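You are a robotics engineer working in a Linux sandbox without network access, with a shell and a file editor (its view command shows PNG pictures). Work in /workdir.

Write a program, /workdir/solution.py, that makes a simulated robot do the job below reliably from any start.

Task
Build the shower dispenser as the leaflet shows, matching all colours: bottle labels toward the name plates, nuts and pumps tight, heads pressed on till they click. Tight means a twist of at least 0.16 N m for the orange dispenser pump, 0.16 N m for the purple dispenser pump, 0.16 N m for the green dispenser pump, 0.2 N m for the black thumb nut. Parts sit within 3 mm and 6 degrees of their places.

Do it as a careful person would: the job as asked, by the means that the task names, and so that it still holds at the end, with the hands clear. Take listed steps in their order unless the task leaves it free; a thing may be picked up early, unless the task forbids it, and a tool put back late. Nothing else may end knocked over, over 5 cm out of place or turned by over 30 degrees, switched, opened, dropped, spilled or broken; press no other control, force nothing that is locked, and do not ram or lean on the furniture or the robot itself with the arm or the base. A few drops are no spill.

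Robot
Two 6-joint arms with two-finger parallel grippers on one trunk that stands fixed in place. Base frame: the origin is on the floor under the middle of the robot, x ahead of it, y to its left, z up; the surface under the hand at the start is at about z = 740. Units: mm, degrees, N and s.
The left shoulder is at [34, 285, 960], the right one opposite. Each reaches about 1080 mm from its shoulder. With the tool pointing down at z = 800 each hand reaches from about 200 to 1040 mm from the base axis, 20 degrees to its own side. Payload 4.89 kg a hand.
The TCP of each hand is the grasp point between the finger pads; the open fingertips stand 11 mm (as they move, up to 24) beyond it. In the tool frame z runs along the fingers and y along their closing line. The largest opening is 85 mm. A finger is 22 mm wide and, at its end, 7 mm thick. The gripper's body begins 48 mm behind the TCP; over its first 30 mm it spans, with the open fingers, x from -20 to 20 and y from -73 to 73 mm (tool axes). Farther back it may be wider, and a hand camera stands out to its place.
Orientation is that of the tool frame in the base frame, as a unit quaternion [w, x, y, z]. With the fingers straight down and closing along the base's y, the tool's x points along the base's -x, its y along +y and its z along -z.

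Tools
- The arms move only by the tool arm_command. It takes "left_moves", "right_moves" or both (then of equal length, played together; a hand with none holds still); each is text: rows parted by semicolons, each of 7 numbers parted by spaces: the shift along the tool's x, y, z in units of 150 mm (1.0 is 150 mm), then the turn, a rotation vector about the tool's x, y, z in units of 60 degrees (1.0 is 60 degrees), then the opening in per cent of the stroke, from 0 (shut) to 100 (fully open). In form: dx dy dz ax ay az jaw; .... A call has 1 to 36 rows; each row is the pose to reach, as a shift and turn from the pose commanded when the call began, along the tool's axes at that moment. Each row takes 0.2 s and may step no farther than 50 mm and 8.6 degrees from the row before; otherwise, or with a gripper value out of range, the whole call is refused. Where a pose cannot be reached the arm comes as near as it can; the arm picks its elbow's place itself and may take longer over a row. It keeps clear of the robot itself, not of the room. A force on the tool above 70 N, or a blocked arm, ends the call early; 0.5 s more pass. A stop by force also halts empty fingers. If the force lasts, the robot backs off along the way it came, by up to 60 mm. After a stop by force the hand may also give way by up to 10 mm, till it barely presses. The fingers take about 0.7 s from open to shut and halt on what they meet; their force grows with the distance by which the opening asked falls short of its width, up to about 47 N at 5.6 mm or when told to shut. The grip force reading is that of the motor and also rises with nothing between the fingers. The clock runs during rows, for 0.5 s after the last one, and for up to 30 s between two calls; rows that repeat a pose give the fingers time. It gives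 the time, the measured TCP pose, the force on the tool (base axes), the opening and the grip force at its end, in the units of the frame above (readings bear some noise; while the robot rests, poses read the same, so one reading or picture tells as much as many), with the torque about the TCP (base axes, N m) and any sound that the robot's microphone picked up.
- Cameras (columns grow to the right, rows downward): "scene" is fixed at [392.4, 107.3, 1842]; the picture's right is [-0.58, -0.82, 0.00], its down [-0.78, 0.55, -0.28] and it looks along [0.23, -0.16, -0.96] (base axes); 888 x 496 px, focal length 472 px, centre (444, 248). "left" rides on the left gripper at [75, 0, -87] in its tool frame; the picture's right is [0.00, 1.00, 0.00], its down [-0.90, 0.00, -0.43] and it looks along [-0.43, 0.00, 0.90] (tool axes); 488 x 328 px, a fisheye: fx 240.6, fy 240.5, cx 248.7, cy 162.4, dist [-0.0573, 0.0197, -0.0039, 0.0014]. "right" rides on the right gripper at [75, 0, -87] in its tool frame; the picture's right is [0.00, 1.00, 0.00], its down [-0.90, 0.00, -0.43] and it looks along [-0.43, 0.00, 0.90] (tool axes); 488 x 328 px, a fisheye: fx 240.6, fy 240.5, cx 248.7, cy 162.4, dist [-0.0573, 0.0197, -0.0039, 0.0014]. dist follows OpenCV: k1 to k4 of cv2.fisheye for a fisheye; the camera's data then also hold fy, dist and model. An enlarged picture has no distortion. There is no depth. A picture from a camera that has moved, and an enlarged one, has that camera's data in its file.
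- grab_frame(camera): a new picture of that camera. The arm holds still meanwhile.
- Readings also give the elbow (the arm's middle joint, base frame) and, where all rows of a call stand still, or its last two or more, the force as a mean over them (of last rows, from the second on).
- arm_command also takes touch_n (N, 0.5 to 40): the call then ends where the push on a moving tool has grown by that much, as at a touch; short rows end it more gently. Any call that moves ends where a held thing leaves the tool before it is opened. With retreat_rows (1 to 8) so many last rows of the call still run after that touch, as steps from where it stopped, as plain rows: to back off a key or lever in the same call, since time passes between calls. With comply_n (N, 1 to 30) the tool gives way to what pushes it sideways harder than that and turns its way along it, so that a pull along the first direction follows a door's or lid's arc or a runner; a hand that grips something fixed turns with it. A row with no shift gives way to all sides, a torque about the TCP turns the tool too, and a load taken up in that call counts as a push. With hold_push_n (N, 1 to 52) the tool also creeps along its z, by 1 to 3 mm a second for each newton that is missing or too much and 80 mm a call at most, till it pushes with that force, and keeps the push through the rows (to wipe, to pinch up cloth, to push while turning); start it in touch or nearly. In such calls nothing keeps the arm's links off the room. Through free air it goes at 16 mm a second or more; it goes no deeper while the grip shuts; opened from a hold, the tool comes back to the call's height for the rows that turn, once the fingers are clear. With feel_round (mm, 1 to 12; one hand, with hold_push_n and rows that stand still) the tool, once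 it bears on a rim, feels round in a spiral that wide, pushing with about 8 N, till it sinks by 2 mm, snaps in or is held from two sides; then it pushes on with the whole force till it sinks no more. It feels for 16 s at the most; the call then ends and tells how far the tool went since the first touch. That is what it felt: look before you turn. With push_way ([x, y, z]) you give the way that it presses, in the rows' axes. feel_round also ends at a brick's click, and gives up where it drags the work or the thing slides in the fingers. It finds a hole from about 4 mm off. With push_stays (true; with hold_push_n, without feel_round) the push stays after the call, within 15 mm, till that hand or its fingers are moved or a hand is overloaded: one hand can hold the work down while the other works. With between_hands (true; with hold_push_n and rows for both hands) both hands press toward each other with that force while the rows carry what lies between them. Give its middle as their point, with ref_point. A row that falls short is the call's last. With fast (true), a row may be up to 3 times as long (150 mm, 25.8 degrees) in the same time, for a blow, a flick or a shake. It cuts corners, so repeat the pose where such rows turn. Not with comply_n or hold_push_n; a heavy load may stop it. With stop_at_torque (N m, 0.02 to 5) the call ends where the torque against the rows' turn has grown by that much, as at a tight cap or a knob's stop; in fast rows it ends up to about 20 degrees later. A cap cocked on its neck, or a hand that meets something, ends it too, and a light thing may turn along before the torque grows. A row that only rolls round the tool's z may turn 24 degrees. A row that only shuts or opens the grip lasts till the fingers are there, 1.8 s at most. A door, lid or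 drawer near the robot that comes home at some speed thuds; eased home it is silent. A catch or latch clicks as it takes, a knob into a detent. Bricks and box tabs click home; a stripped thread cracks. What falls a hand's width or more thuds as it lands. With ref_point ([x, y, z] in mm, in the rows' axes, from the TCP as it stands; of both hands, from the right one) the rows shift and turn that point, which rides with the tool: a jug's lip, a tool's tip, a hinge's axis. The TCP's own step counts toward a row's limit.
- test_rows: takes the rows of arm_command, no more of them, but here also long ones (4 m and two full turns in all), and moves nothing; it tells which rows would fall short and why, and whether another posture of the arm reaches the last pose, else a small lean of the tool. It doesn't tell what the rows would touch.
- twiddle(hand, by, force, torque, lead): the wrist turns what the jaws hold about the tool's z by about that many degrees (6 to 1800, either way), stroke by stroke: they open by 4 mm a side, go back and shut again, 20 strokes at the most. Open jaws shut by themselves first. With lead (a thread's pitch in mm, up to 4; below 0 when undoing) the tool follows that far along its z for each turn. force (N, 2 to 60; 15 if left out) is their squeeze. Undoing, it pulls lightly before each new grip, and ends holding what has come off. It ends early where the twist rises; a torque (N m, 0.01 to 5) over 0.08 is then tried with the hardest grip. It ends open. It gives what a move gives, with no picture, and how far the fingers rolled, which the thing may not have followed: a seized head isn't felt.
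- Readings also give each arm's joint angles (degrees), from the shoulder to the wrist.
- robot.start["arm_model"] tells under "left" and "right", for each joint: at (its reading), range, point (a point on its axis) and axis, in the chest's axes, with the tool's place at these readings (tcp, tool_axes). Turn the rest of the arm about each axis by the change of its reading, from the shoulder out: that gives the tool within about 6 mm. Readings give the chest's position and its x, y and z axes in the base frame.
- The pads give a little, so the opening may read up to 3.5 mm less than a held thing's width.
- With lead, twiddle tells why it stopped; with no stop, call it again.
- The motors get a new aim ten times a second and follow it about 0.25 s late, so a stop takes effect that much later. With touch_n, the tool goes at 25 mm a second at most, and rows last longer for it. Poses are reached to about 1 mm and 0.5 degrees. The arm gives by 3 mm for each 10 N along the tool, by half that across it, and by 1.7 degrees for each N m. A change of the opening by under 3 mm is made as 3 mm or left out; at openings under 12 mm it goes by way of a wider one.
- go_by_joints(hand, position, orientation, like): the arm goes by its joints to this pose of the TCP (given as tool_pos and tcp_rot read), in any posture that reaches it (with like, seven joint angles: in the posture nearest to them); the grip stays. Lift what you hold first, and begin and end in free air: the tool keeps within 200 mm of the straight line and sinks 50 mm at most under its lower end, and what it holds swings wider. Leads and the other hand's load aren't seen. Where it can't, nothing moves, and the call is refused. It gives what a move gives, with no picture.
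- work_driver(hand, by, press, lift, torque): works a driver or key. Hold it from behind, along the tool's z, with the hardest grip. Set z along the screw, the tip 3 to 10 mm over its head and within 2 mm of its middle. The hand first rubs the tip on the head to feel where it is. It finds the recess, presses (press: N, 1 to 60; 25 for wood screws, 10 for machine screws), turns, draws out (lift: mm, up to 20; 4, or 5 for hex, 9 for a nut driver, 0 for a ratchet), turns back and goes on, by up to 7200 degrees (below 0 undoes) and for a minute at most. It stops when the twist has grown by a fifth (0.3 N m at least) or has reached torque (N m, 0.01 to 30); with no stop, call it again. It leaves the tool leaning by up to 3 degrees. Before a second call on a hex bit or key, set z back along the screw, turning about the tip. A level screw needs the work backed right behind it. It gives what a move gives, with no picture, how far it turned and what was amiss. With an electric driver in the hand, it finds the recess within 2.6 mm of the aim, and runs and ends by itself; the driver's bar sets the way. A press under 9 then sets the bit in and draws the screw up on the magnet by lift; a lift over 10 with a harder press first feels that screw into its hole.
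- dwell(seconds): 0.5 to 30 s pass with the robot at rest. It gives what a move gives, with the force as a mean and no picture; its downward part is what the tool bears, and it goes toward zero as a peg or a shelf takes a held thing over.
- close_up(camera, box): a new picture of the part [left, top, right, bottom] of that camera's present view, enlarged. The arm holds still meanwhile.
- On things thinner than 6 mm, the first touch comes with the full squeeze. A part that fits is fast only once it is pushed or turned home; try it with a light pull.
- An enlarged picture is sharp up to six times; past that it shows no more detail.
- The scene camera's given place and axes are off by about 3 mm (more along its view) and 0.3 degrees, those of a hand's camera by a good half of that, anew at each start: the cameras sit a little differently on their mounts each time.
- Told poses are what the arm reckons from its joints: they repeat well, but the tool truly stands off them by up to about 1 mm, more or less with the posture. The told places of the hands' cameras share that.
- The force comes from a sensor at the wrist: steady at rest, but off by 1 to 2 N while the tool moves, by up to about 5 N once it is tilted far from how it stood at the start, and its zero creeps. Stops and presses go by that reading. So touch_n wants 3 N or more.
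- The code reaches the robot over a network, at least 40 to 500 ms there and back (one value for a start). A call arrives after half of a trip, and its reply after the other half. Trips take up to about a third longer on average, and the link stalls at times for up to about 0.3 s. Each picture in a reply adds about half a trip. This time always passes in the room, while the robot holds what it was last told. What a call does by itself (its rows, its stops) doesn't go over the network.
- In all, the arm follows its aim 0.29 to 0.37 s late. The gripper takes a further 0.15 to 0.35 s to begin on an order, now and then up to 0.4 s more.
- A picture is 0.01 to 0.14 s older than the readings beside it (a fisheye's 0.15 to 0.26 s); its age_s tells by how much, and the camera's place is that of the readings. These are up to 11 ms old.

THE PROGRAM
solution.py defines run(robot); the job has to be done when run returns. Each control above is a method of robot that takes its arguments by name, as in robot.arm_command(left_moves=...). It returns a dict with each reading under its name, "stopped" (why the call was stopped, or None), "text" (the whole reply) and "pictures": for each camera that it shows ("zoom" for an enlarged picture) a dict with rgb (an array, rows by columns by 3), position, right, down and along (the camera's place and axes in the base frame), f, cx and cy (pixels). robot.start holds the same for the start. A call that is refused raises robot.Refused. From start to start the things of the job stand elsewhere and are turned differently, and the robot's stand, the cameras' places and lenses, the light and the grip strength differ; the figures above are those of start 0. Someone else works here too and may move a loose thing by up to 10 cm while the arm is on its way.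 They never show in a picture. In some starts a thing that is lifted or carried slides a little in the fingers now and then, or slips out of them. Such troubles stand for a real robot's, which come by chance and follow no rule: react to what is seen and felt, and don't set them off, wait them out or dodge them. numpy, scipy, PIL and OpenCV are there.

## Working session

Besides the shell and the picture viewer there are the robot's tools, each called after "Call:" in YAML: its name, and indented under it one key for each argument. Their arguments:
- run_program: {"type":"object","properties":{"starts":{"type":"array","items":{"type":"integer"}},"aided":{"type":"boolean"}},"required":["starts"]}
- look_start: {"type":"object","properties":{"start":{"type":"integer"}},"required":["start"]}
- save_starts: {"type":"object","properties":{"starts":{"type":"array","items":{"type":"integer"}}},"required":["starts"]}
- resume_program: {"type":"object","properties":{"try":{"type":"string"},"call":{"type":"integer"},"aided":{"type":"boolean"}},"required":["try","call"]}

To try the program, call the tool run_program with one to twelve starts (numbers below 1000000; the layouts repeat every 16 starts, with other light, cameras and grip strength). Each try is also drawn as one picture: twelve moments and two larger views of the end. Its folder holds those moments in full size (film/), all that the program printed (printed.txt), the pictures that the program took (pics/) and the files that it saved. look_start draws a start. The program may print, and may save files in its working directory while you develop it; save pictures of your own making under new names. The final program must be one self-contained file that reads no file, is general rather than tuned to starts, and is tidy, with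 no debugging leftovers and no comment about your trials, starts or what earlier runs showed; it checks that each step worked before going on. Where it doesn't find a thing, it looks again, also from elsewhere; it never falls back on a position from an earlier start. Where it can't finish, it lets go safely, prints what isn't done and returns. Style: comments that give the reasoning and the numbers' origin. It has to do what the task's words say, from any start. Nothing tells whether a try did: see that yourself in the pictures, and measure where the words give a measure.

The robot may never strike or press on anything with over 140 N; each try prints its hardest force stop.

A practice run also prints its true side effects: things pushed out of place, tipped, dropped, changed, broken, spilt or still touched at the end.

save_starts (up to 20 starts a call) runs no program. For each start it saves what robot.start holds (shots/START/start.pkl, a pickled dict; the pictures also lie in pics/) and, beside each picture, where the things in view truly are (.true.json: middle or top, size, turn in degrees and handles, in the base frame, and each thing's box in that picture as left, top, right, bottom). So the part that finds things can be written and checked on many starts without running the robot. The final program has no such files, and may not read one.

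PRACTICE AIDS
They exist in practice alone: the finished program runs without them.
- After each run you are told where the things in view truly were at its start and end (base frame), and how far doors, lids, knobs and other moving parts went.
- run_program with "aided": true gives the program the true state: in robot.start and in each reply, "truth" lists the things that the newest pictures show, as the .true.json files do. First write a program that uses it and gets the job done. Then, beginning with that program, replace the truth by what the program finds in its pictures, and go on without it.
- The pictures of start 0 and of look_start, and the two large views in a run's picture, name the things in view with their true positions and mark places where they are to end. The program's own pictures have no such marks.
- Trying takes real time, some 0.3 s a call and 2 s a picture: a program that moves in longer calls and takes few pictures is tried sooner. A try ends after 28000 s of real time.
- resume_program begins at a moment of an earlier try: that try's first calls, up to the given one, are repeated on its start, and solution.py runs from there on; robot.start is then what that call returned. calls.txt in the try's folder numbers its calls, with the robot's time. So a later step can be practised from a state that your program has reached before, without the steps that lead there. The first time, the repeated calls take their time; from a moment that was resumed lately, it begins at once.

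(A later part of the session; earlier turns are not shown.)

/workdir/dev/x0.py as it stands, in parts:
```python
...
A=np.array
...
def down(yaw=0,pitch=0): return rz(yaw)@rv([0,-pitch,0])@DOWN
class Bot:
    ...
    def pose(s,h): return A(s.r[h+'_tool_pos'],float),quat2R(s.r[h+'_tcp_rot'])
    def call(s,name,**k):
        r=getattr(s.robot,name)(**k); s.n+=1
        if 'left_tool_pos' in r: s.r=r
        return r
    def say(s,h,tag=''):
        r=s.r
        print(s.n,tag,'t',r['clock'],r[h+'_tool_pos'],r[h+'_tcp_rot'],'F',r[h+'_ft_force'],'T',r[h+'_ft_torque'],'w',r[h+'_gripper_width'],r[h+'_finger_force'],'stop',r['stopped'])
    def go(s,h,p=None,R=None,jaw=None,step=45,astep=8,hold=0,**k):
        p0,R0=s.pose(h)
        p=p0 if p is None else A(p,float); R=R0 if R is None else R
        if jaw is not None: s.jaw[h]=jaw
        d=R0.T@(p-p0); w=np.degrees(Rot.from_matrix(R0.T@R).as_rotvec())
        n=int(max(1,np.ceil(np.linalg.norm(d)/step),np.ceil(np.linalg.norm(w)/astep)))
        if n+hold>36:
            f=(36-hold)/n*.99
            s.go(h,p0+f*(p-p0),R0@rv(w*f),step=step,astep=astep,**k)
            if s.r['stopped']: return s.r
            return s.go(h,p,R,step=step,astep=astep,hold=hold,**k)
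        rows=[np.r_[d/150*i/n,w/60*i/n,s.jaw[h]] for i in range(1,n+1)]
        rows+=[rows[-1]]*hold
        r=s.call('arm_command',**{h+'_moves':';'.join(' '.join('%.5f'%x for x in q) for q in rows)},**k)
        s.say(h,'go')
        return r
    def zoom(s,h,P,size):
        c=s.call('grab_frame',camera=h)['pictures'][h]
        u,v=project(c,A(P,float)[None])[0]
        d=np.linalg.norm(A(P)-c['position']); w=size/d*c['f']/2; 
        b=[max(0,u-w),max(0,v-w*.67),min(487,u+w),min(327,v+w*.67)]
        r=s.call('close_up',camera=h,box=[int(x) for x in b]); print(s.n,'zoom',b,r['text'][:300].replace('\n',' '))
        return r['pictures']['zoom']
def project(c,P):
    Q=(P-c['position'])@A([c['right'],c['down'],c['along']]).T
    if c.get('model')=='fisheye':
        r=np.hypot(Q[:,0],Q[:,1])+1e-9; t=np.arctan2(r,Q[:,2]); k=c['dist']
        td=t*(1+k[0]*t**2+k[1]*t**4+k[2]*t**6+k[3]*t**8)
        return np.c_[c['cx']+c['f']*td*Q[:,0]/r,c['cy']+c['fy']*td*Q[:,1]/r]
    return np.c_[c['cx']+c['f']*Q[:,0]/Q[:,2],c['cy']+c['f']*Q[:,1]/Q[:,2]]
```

View /tmp/a.png

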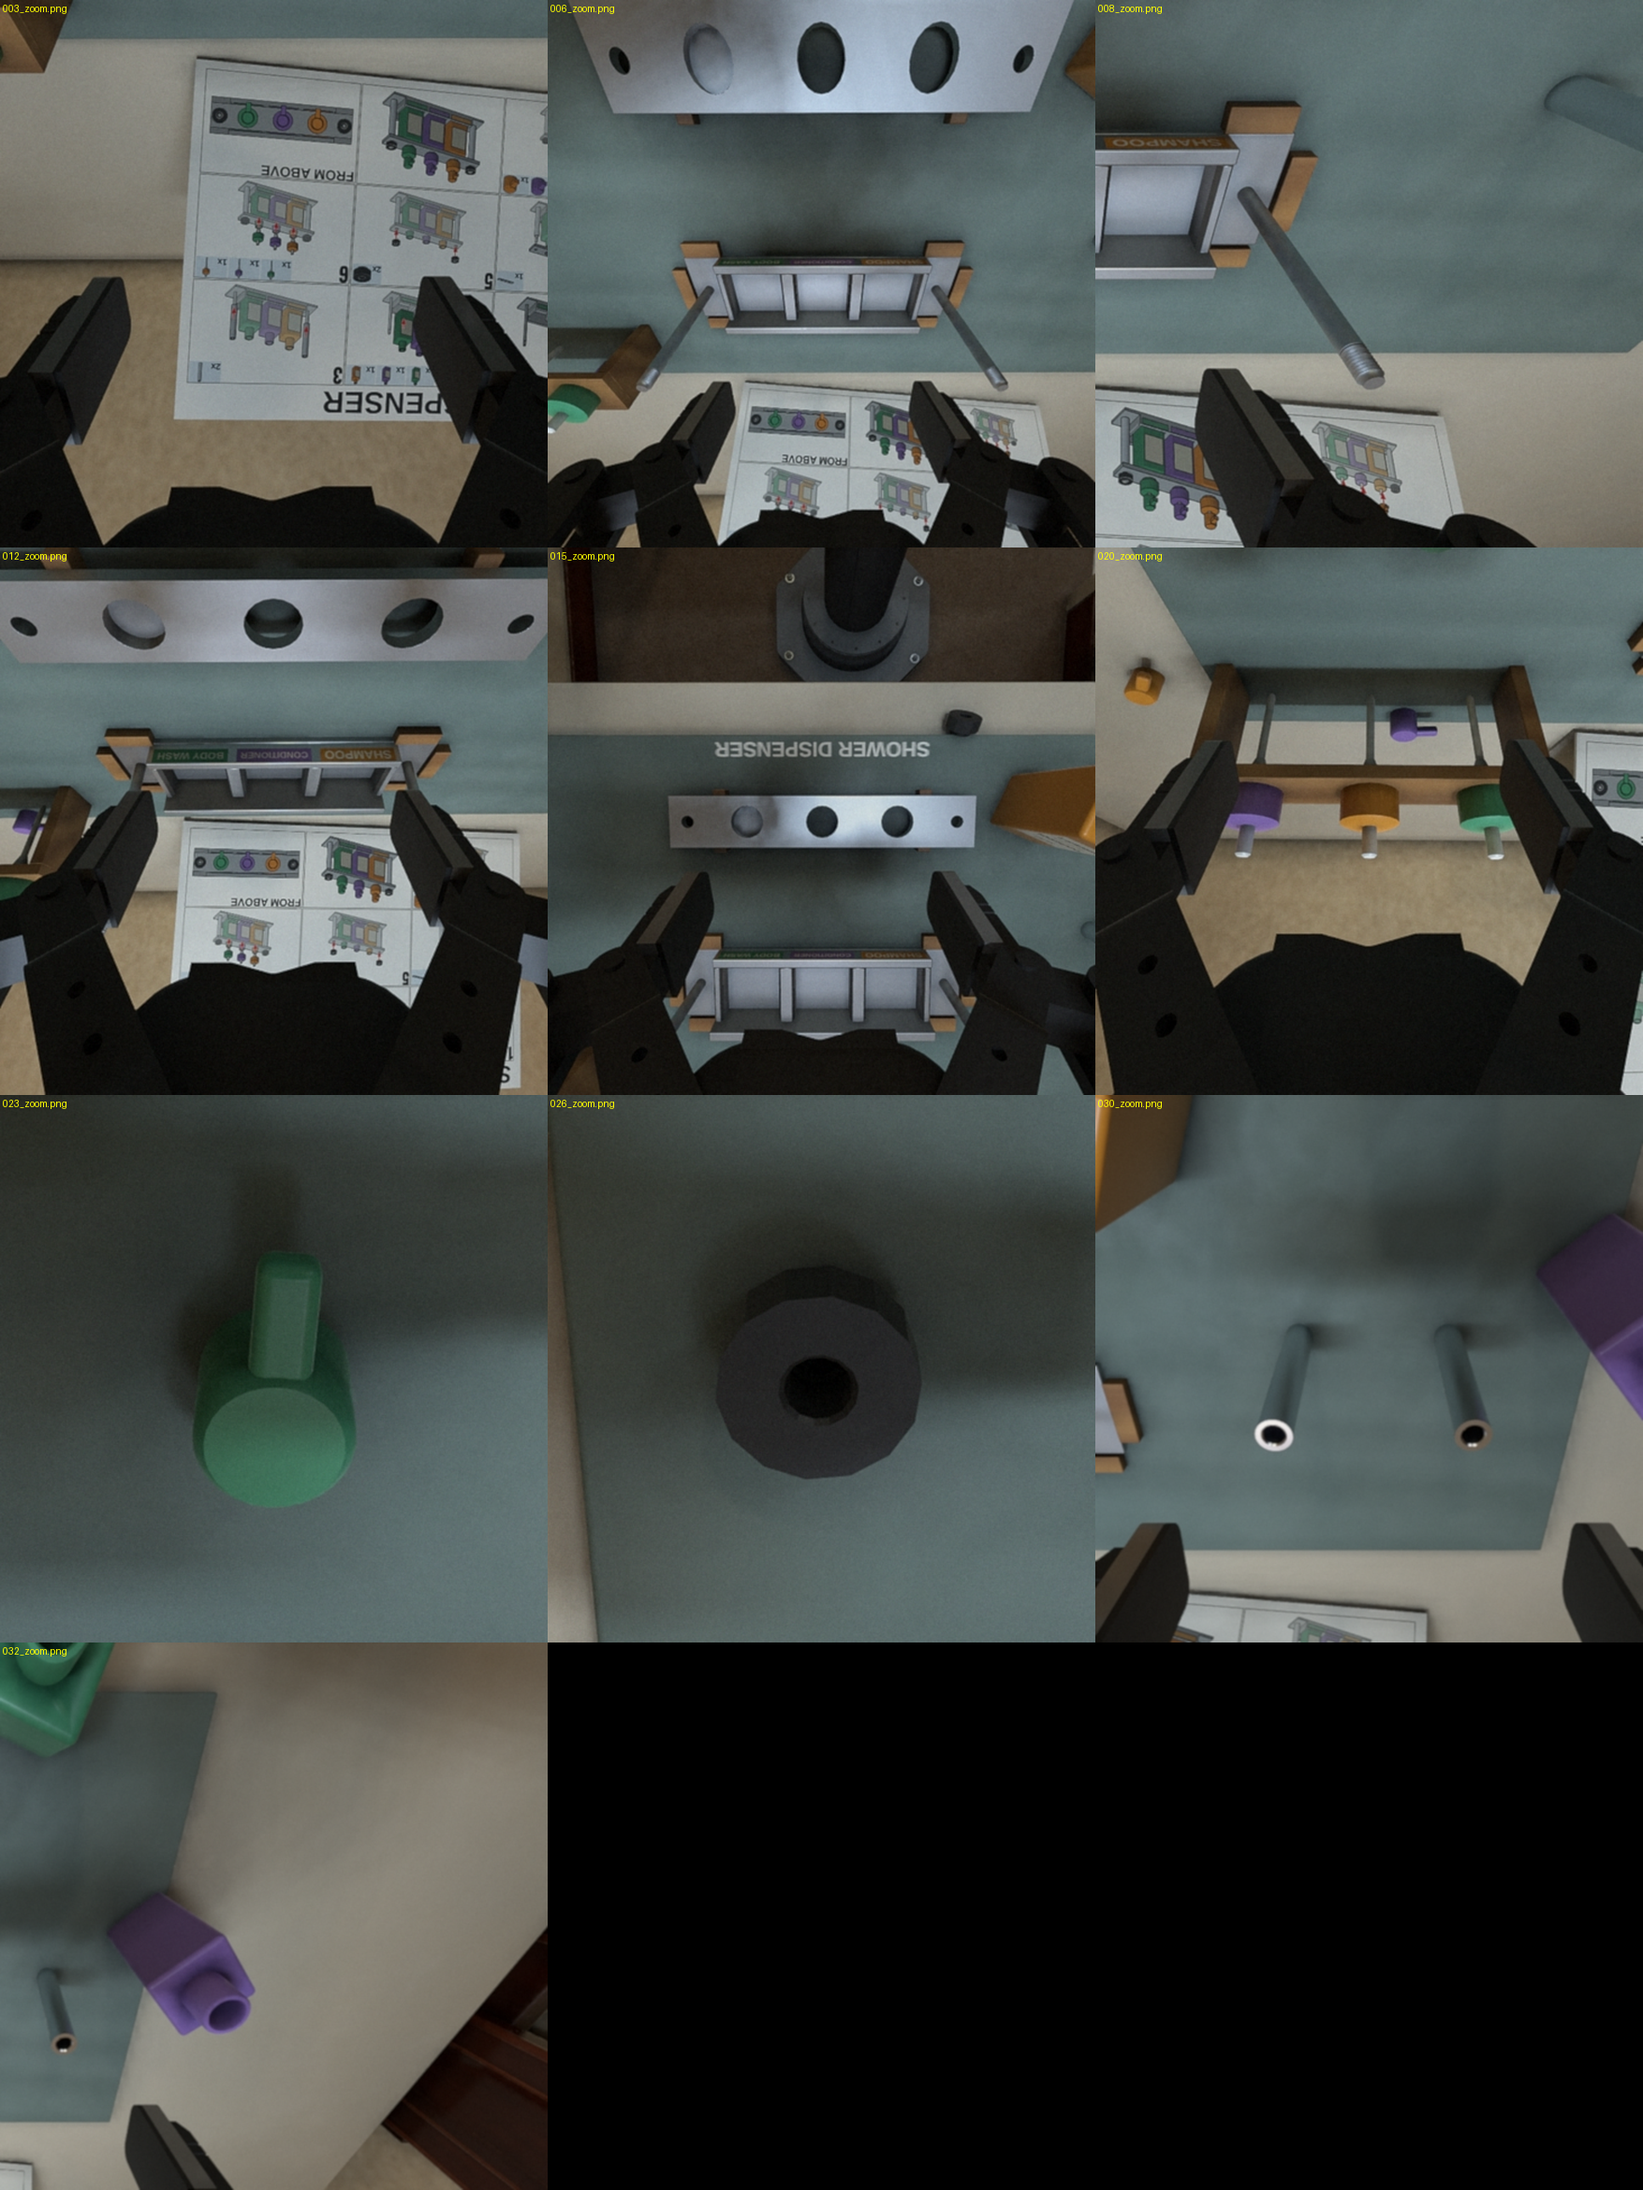

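```bash
cd /workdir/dev && python3 - <<'E'
s=open('x0.py').read()
i=s.index('    def zoom('); j=s.index('def project')
s=s[:i]+'''    def cam(s,h):
        p,R=s.pose(h); c=dict(s.robot.start['pictures'].get(h) or FISH)
        c.update(position=p+R@[75,0,-87],right=R@[0,1,0],down=R@[-.9026,0,-.4305],along=R@[-.4305,0,.9026]); return c
    def zoom(s,h,P,size):
        c=s.cam(h); P=A(P,float)
        E=A([P+size/2*(a*c['right']+b*c['down']) for a,b in((1,0),(-1,0),(0,1),(0,-1))])
        uv=project(c,E); lo=np.maximum(uv.min(0),0); hi=np.minimum(uv.max(0),[487,327])
        r=s.call('close_up',camera=h,box=[int(lo[0]),int(lo[1]),int(hi[0]),int(hi[1])])
        return r['pictures']['zoom']
    def view(s,h,P,dist,yaw,pitch,size=None):
        R=down(yaw,pitch); al=R@[-.4305,0,.9026]
        s.go(h,A(P)-al*dist-R@[75,0,-87],R,hold=1)
        if size: return s.zoom(h,P,size)
FISH=dict(f=240.6,fy=240.5,cx=248.7,cy=162.4,dist=[-0.0573,0.0197,-0.0039,0.0014],model='fisheye')
'''+s[j:]
s=s.replace("        s.say(h,'go')\n","        if r['stopped'] or k: s.say(h,'go')\n")
open('x0.py','w').write(s)
E
cat > e2.py <<'E'
def run(robot):
    b=Bot(robot)
    b.go('left',[500,450,1050])
    b.go('right',[680,0,1020],down(0,40),hold=1)
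    for P in ([990,120,920],[975,0,920],[960,-120,920],[955,120,855],[940,0,855],[925,-120,855],[915,120,785],[900,0,785],[885,-120,785]):
        b.zoom('right',P,160)
    b.view('right',[680,-90,780],300,0,-25,260)
    b.zoom('right',[680,-10,780],110)
    b.zoom('right',[680,-170,780],110)
    b.view('right',[540,-90,769],300,0,-25,260)
    b.zoom('right',[540,-10,769],110)
    b.zoom('right',[540,-170,769],110)
    b.view('right',[680,-90,800],300,0,40,260)
    b.zoom('right',[680,-10,800],150)
    b.zoom('right',[680,14,860],50)
    b.zoom('right',[540,-160,769],130)
    b.go('right',[560,-200,950],down(0,0))
    b.view('right',[745,-370,800],280,0,40,230)
    b.zoom('right',[745,-370,835],70)
    b.view('right',[745,-370,825],280,0,-25,230)
    b.go('right',[560,-350,1000],down(0,0))
    b.view('right',[680,-150,790],300,90,35,150)
    b.go('right',[560,-350,1000],down(0,0))
    b.go('left',[450,200,1050])
    b.view('left',[531,77,820],300,-23,35,150)
    b.zoom('left',[531,77,860],60)
    b.view('left',[531,77,860],260,-23,-25,70)
    b.view('left',[635,140,844],260,0,-25,40)
E
cat x0.py e2.py > ../solution.py
```

```text
(no output)
```

Call:
run_program:
  starts: [0]

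```text
start 0: the program ran to its end; ended at 38 s after 42 calls; force stops 0; side effects: none; picture: runs/004_start0/film.png
truly, at the start (base frame, mm): orange dispenser bottle middle [531.0, 77.0, 809.0], turned 67.0 degrees; purple dispenser bottle middle [601.0, 291.0, 809.0], turned 132.0 degrees; green dispenser bottle middle [471.0, 197.0, 809.0], turned -111.0 degrees; dispenser spacer tube middle [635.0, 220.0, 796.0], turned -90.0 degrees; dispenser spacer tube middle [635.0, 140.0, 796.0], turned -90.0 degrees; dispenser lock bar middle [540.0, -90.0, 765.0], turned -90.0 degrees; orange dispenser pump middle [745.0, -370.0, 809.0], turned -90.0 degrees; orange pump head middle [744.0, -524.0, 749.0], turned -120.0 degrees; purple dispenser pump middle [745.0, -436.0, 809.0], turned -90.0 degrees; green dispenser pump middle [745.0, -304.0, 809.0], turned -90.0 degrees; green pump head middle [610.0, -344.0, 758.0], turned -95.0 degrees; black thumb nut middle [463.0, 23.0, 752.0], turned 31.0 degrees; black thumb nut middle [544.0, -446.0, 756.0], turned 134.0 degrees; dispenser parts board middle [635.0, -90.0, 782.0], turned -90.0 degrees; dispenser bracket middle [680.0, -90.0, 809.0], turned -90.0 degrees
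truly, at the end (base frame, mm): orange dispenser bottle middle [531.0, 77.0, 809.0], turned 67.0 degrees; purple dispenser bottle middle [601.0, 291.0, 809.0], turned 132.0 degrees; green dispenser bottle middle [471.0, 197.0, 809.0], turned -111.0 degrees; dispenser spacer tube middle [635.0, 220.0, 796.0], turned -90.0 degrees; dispenser spacer tube middle [635.0, 140.0, 796.0], turned -90.0 degrees; dispenser lock bar middle [540.0, -90.0, 765.0], turned -90.0 degrees; orange dispenser pump middle [745.0, -370.0, 809.0], turned -90.0 degrees; orange pump head middle [744.0, -524.0, 749.0], turned -120.0 degrees; purple dispenser pump middle [745.0, -436.0, 809.0], turned -90.0 degrees; green dispenser pump middle [745.0, -304.0, 809.0], turned -90.0 degrees; green pump head middle [610.0, -344.0, 758.0], turned -95.0 degrees; black thumb nut middle [463.0, 23.0, 752.0], turned 31.0 degrees; black thumb nut middle [544.0, -446.0, 756.0], turned 134.0 degrees; dispenser bracket middle [680.0, -90.0, 809.0], turned -90.0 degrees; dispenser parts board middle [635.0, -90.0, 782.0], turned -90.0 degrees; dispenser leaflet middle [943.0, 2.0, 873.0], turned -97.0 degrees
```

```bash
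cd /workdir; ls runs/004_start0/pics/*zoom.png | xargs -n1 basename | tr '\n' ' '; python3 - <<'E'
import glob
from PIL import Image,ImageOps
fs=sorted(glob.glob('/workdir/runs/004_start0/pics/*zoom.png'))[:9]
M=Image.new('RGB',(488*3,488*3))
for k,f in enumerate(fs):
    M.paste(ImageOps.autocontrast(Image.open(f).convert('RGB').rotate(180),cutoff=0.2,preserve_tone=True),((k%3)*488,(k//3)*488))
M.save('/tmp/a.png')
E
```

```text
003_zoom.png 004_zoom.png 005_zoom.png 006_zoom.png 007_zoom.png 009_zoom.png 010_zoom.png 011_zoom.png 012_zoom.png 014_zoom.png 015_zoom.png 016_zoom.png 019_zoom.png 020_zoom.png 021_zoom.png 023_zoom.png 024_zoom.png 025_zoom.png 026_zoom.png 030_zoom.png 031_zoom.png 034_zoom.png 038_zoom.png 043_zoom.png 044_zoom.png 046_zoom.png 049_zoom.png 
```

View /tmp/a.png

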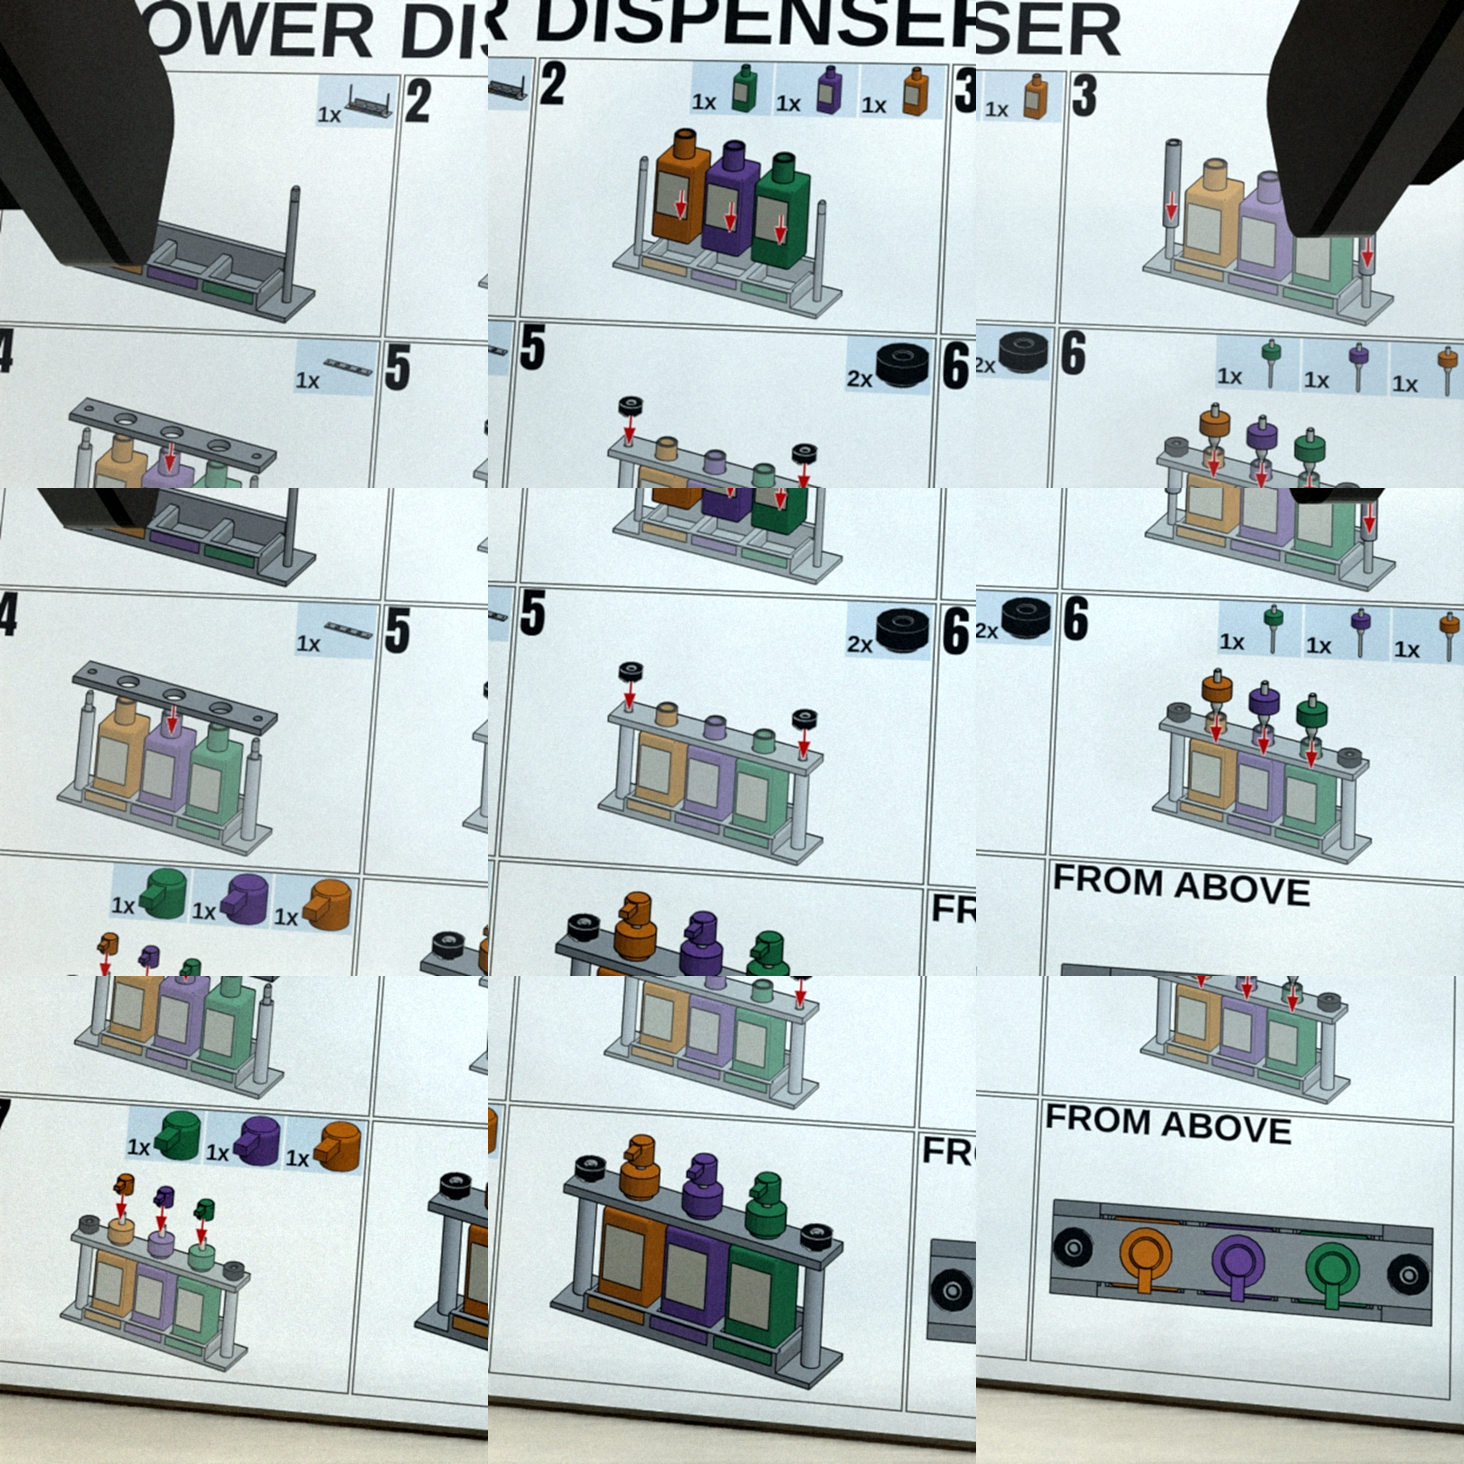

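```bash
cd /workdir; cat > dev/mont.py <<'E'
import sys,glob
import numpy as np
from PIL import Image,ImageDraw
# usage: mont.py out cols scale files...
out,cols,sc=sys.argv[1],int(sys.argv[2]),float(sys.argv[3]); fs=sys.argv[4:]
ims=[Image.open(f).convert('RGB') for f in fs]
def br(i):
    a=np.asarray(i)/255.; a=np.clip(a/max(.3,np.percentile(a,99.5)),0,1)**.75
    return Image.fromarray((a*255).astype('uint8'))
ims=[br(i).resize((int(i.width*sc),int(i.height*sc)),Image.LANCZOS) for i in ims]
w=max(i.width for i in ims);h=max(i.height for i in ims)
M=Image.new('RGB',(w*cols,h*((len(ims)+cols-1)//cols)))
for k,(i,f) in enumerate(zip(ims,fs)):
    ImageDraw.Draw(i).text((3,3),f.split('/')[-1],fill=(255,255,0))
    M.paste(i,((k%cols)*w,(k//cols)*h))
M.save(out)
E
python3 dev/mont.py /tmp/a.png 4 1 $(ls runs/004_start0/pics/*zoom.png | tail -n 18 | grep -v -e 014_ -e 019_)
```

```text
(no output)
```

View /tmp/a.png

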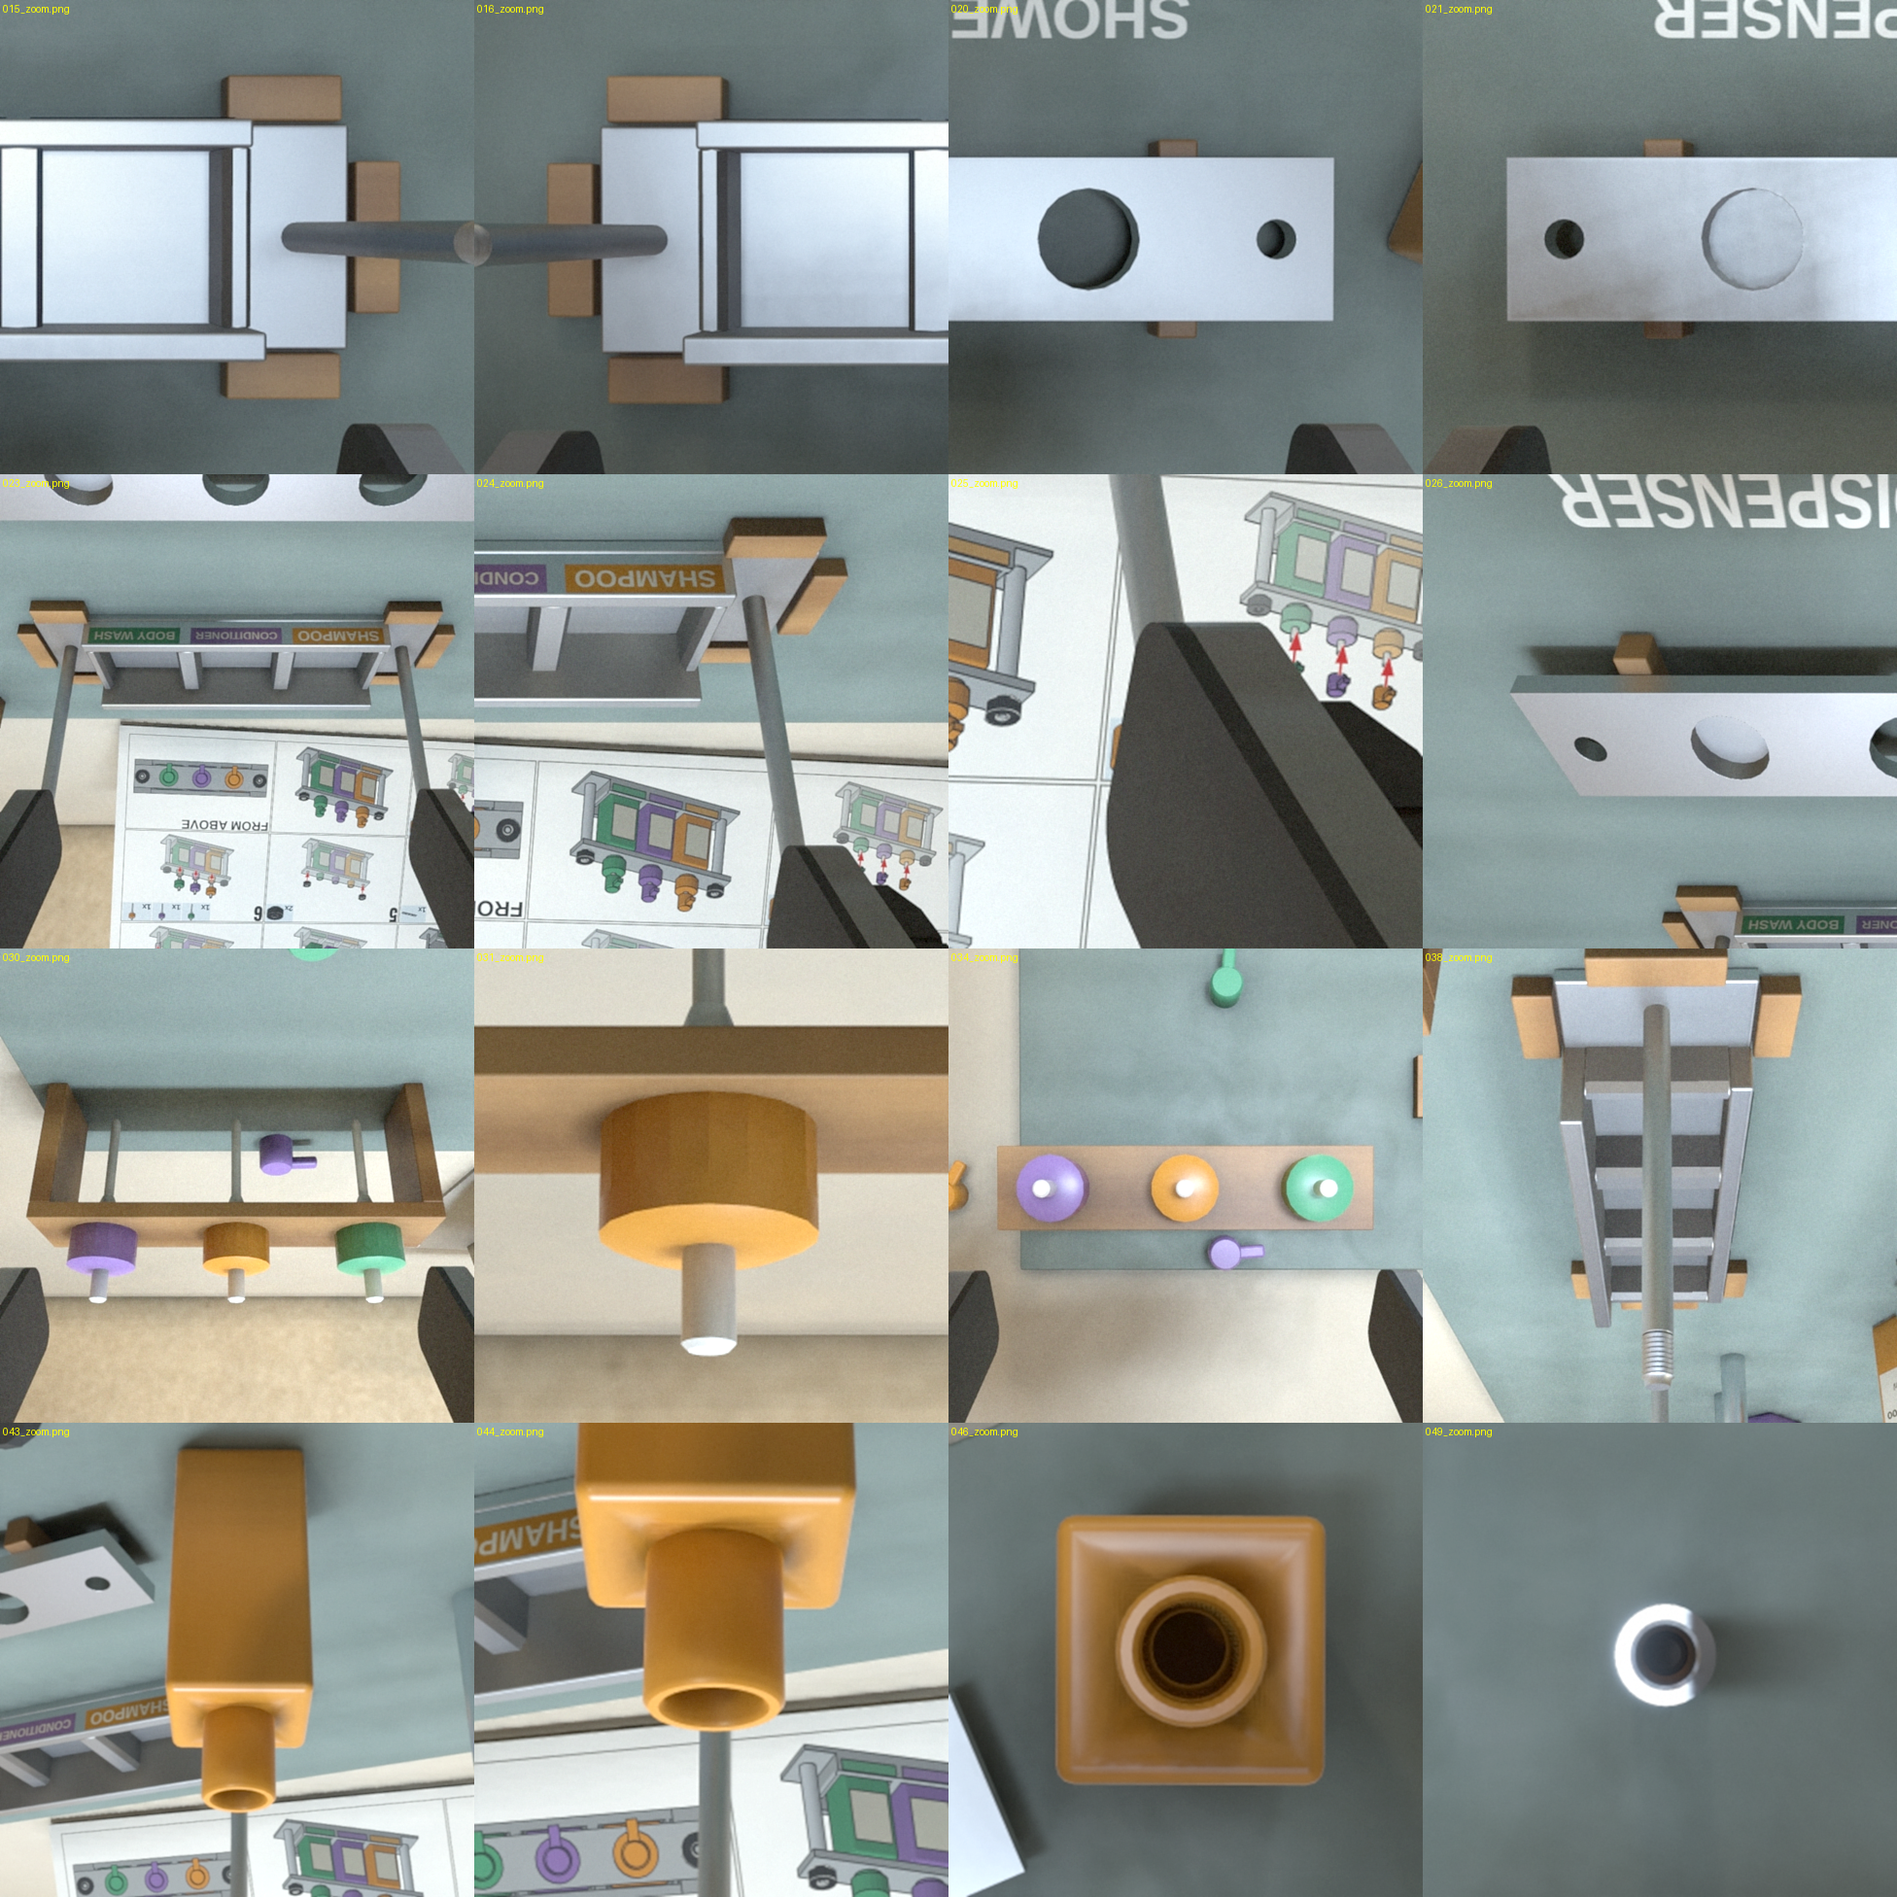

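```bash
cd /workdir; cat > /tmp/m.py <<'E'
import json,numpy as np
names='015 016 020 021 023 024 025 026 030 031 034 038 043 044 046 049'.split()
def bp(X,Y,ax,val,tag=''):
    X/=0.98975;Y/=0.98975
    k=int(Y//488)*4+int(X//488); c=json.load(open(f'runs/004_start0/pics/{names[k]}_zoom.json'))
    u,v=X%488,Y%488
    d=np.array(c['along'])+np.array(c['right'])*(u-c['cx'])/c['f']+np.array(c['down'])*(v-c['cy'])/c['f']
    p=np.array(c['position'])
    if ax=='b':
        n=np.array([np.cos(np.radians(-23)),np.sin(np.radians(-23)),0]); t=(val-(p-[531,77,0])@n)/(d@n); q=p+t*d
        print(tag,np.round([(q-[531,77,0])@n,(q-[531,77,0])@[-n[1],n[0],0],q[2]],1)); return
    t=(val-p[ax])/d[ax]; print(tag,np.round(p+t*d,1))
bp(1058,243,2,769,'bar hole');bp(1160,243,2,769);bp(1280,243,2,769,'small');bp(1320,243,2,769);bp(1358,161,2,769,'corner');bp(1358,326,2,769)
bp(1573,243,2,769,'small');bp(1613,243,2,769);bp(1733,243,2,769,'big');bp(1837,243,2,769);bp(1535,161,2,769,'corner');bp(1535,326,2,769)
bp(1176,142,2,761,'sup');bp(1219,343,2,761)
bp(352,128,2,755,'plate');bp(352,353,2,755);bp(613,131,2,755);bp(613,358,2,755);bp(286,241,2,755,'stud');bp(680,244,2,755)
bp(233,77,2,759,'block');bp(347,122,2,759);bp(363,165,2,759,'endblock');bp(407,318,2,759)
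bp(213,153,2,755,'bayfloor');bp(213,331,2,755);bp(44,153,2,755);bp(755,156,2,755);bp(926,334,2,755)
bp(620,551,0,650,'front plate bottom');bp(620,564,0,650,'platetop');bp(620,605,0,650,'wall top');bp(620,712,0,704,'back top');bp(576,576,0,650,'name');bp(738,603,0,650)
bp(748,605,0,650,'wall end');bp(714,712,0,704);bp(790,541,0,640,'block top');bp(790,528,0,640,'block bot')
bp(1016,1168,2,825,'rack');bp(1398,1252,2,825);bp(720,1045,0,725,'rack under');bp(720,1094,0,725,'rack top')
bp(720,1112,0,728.5,'collar bot');bp(720,1226,0,728.5,'collar top');bp(611,1250,0,745);bp(833,1250,0,745);bp(694,1365,0,745,'stem');bp(750,1365,0,745);bp(722,1372,0,745);bp(705,1000,0,745,'tube');bp(737,1000,0,745);bp(721,1025,0,745,'cone');bp(697,1045,0,745);bp(240,1140,0,745,'tube end')
bp(49,1104,0,725,'leg');bp(69,1104,0,725);bp(412,1104,0,725);bp(430,1104,0,725)
bp(245,1475,'b',-22,'bot');bp(730,1518,'b',-22,'shoulder');bp(655,1738,'b',0,'neck');bp(799,1738,'b',0);bp(728,1557,'b',-11.5,'neckbase');bp(672,1738,'b',0,'bore');bp(783,1738,'b',0)
bp(1644,1685,2,844,'spacer');bp(1747,1685,2,844);bp(1662,1685,2,844);bp(1729,1685,2,844)
bp(1673,1370,1,-194,'stud');bp(1705,1370,1,-194);bp(1689,1356,1,-198,'thread start');bp(1689,1412,1,-194,'top');bp(1689,1024,2,755,'foot')
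bp(1137,1680,2,869,'neck');bp(1290,1680,2,869)
E
python3 /tmp/m.py; python3 - <<'E'
import json,glob
for s in range(16):
    for c in ('scene','left','right'):
        for t in json.load(open(f'/workdir/shots/{s}/pics/000_{c}.true.json'))['things']:
            if 'leaf' in t['name'] or 'table' in t['name']: print(s,t)
E
```

```text
bar hole [539.1 -44.8 769. ]
 [539.1 -20.4 769. ]
small [539.1   8.3 769. ]
 [539.1  17.9 769. ]
corner [519.4  26.9 769. ]
 [558.9  27.1 769. ]
small [ 539.3 -199.5  769. ]
 [ 539.3 -189.9  769. ]
big [ 539.3 -161.1  769. ]
 [ 539.3 -136.1  769. ]
corner [ 519.7 -208.5  769. ]
 [ 559.3 -208.7  769. ]
sup [514.3 -14.7 761. ]
 [563.8  -4.  761. ]
plate [650.   25.3 755. ]
 [708.3  25.6 755. ]
 [ 650.5 -207.9  755. ]
 [ 708.8 -208.1  755. ]
stud [679.2   8.4 755. ]
 [ 679.4 -190.8  755. ]
block [637.3  -6.6 759. ]
 [648.8  22.6 759. ]
endblock [659.8  26.7 759. ]
 [698.9  38.2 759. ]
bayfloor [656.5 -10.6 755. ]
 [702.6 -10.4 755. ]
 [656.5 -54.3 755. ]
 [ 656.9 -171.4  755. ]
 [ 702.5 -127.6  755. ]
front plate bottom [650.  -43.7 749.2]
platetop [650.  -44.1 754.4]
wall top [650.  -45.1 770.1]
back top [704.  -38.1 782. ]
name [650.  -58.6 759.1]
 [650.   -7.3 769.3]
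wall end [650.   -4.2 770. ]
 [704.   -3.5 781.9]
block top [640.    8.5 752.5]
block bot [640.    9.2 747.5]
rack [ 722.6 -468.6  825. ]
 [ 765.9 -273.2  825. ]
rack under [ 725.  -371.3  815.6]
rack top [ 725.  -371.3  823.1]
collar bot [ 728.5 -371.3  824.5]
collar top [ 728.5 -371.3  841.3]
 [ 745.  -387.3  839.9]
 [ 745.  -354.7  839.8]
stem [ 745.  -375.   856.8]
 [ 745.  -367.   856.8]
 [ 745.  -371.   857.8]
tube [ 745.  -373.8  799.5]
 [ 745.  -368.8  799.5]
cone [ 745.  -371.3  803.8]
 [ 745.  -375.   807.2]
tube end [ 745.  -371.5  757.7]
leg [ 725.  -470.4  748.5]
 [ 725.  -460.1  748.5]
 [ 725.  -282.6  748.1]
 [ 725.  -273.3  748.1]
bot [-2.20e+01  4.00e-01  7.49e+02]
shoulder [-22.    0.9 840.4]
neck [  0.  -10.5 867.1]
 [  0.   11.7 866.9]
neckbase [-1.150e+01  6.000e-01  8.417e+02]
bore [  0.   -7.8 867. ]
 [  0.    9.2 866.9]
spacer [633.8 133.4 844. ]
 [633.8 148.3 844. ]
 [633.8 136.  844. ]
 [633.8 145.7 844. ]
stud [ 684.2 -194.   858.9]
 [ 676.4 -194.   859. ]
thread start [ 680.2 -198.   856.9]
top [ 680.3 -194.   869.4]
foot [ 680.2 -199.3  755. ]
neck [525.   68.6 869. ]
 [533.6  88.8 869. ]
2 {'name': 'dispenser leaflet', 'centre': [907.0, -84.0, 873.0], 'size': [420.0, 193.0, 265.0], 'yaw': -86.0, 'tilt': 0, 'foot_top_z': [740.0, 1005.0], 'box': [185, 0, 442, 197]}
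2 {'name': 'dispenser leaflet', 'centre': [907.0, -84.0, 873.0], 'size': [420.0, 193.0, 265.0], 'yaw': -86.0, 'tilt': 0, 'foot_top_z': [740.0, 1005.0], 'box': [-12, 171, 211, 366]}
2 {'name': 'dispenser leaflet', 'centre': [907.0, -84.0, 873.0], 'size': [420.0, 193.0, 265.0], 'yaw': -86.0, 'tilt': 0, 'foot_top_z': [740.0, 1005.0], 'box': [190, 196, 425, 360]}
```

```bash
cd /workdir/dev && cat >> x0.py <<'E'
def tip(w): return 11+np.sqrt(57.4**2-(w/2-5.5)**2)-43.9
def pc(w): return float(np.clip(w/85*100,0,100))
def extra(r): return [l for l in r['text'].split('\n') if not l.startswith(('left_','right_','chest','clock','left j','right j'))]
def turn(b,h,yaw):
    p,R=b.pose(h); y0=getattr(b,'yaw',{}).get(h,0); b.yaw=getattr(b,'yaw',{}); b.yaw[h]=yaw
    for y in np.linspace(y0,yaw,int(abs(yaw-y0)//120)+2)[1:]: b.go(h,p,down(y),astep=8)
def tr(b,cam='scene',key=''):
    r=b.call('grab_frame',camera=cam)
    for t in r.get('truth',[]):
        if key in t['name']: print('   T',t['name'],t['centre'],t['yaw'],t['tilt'],t['foot_top_z'])
def pick(b,h,xy,z,yaw,w,safe=1000,grip=0):
    p,R=b.pose(h); b.go(h,[p[0],p[1],safe]); turn(b,h,yaw)
    b.go(h,[*xy,safe],down(yaw),jaw=pc(w+25),hold=1); b.go(h,[*xy,z+20],down(yaw),hold=1); b.go(h,[*xy,z],down(yaw),step=10,hold=1); b.say(h,'at')
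    b.go(h,[*xy,z],down(yaw),jaw=grip,hold=5); b.say(h,'grip')
    b.go(h,[*xy,safe],down(yaw),step=30);b.say(h,'up')
def over(b,h,xy,z,yaw):
    turn(b,h,yaw); p,R=b.pose(h); b.go(h,[*xy,p[2]],down(yaw)); b.go(h,[*xy,z],down(yaw),hold=1); b.go(h,[*xy,z],down(yaw),hold=1); b.say(h,'over')
def let(b,h,w,up=60):
    b.go(h,jaw=pc(w+14),hold=4); p,R=b.pose(h); b.go(h,p+[0,0,up],step=20)
E
cat > e3.py <<'E'
def run(robot):
    b=Bot(robot); h='left'; t0=time.time()
    b.go('right',[550,-500,1050])
    for xy,yaw,y in (((531,77),67,-32),((601,291),132,-90),((471,197),-111,-148)):
        g=yaw if abs(yaw)<100 else yaw-180*np.sign(yaw)
        pick(b,h,xy,843,g,44,safe=1000)
        b.zoom(h,b.pose(h)[0]+[0,0,-20],130)
        g2=-90 if g==yaw else 90
        over(b,h,(680,y),885,g2)
        b.zoom(h,[680,y,790],130)
        r=b.go(h,[680,y,843],down(g2),touch_n=6); print(extra(r))
        let(b,h,44); tr(b,h,'bottle')
    print(time.time()-t0)
    for xy,y in (((635,140),14),((635,220),-194)):
        pick(b,h,xy,844,90,15,safe=1010)
        b.zoom(h,b.pose(h)[0]+[0,0,-50],130)
        over(b,h,(680,y),975,90)
        b.zoom(h,[680,y,875],60)
        r=b.go(h,[680,y,845],down(90),touch_n=6); print(extra(r))
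        let(b,h,15); tr(b,h,'spacer')
    b.go(h,[550,300,1000]); h='right'
    pick(b,h,(540,-90),761+tip(40)-6,90,40,safe=940)
    b.zoom(h,b.pose(h)[0]+[0,0,-20],200)
    over(b,h,(680,-90),902,90)
    b.zoom(h,[680,-90,875],200)
    r=b.go(h,[680,-90,860],down(90),touch_n=6); print(extra(r))
    let(b,h,40); tr(b,'scene','')
    print(time.time()-t0)
E
cat x0.py e3.py > ../solution.py
```

```text
(no output)
```

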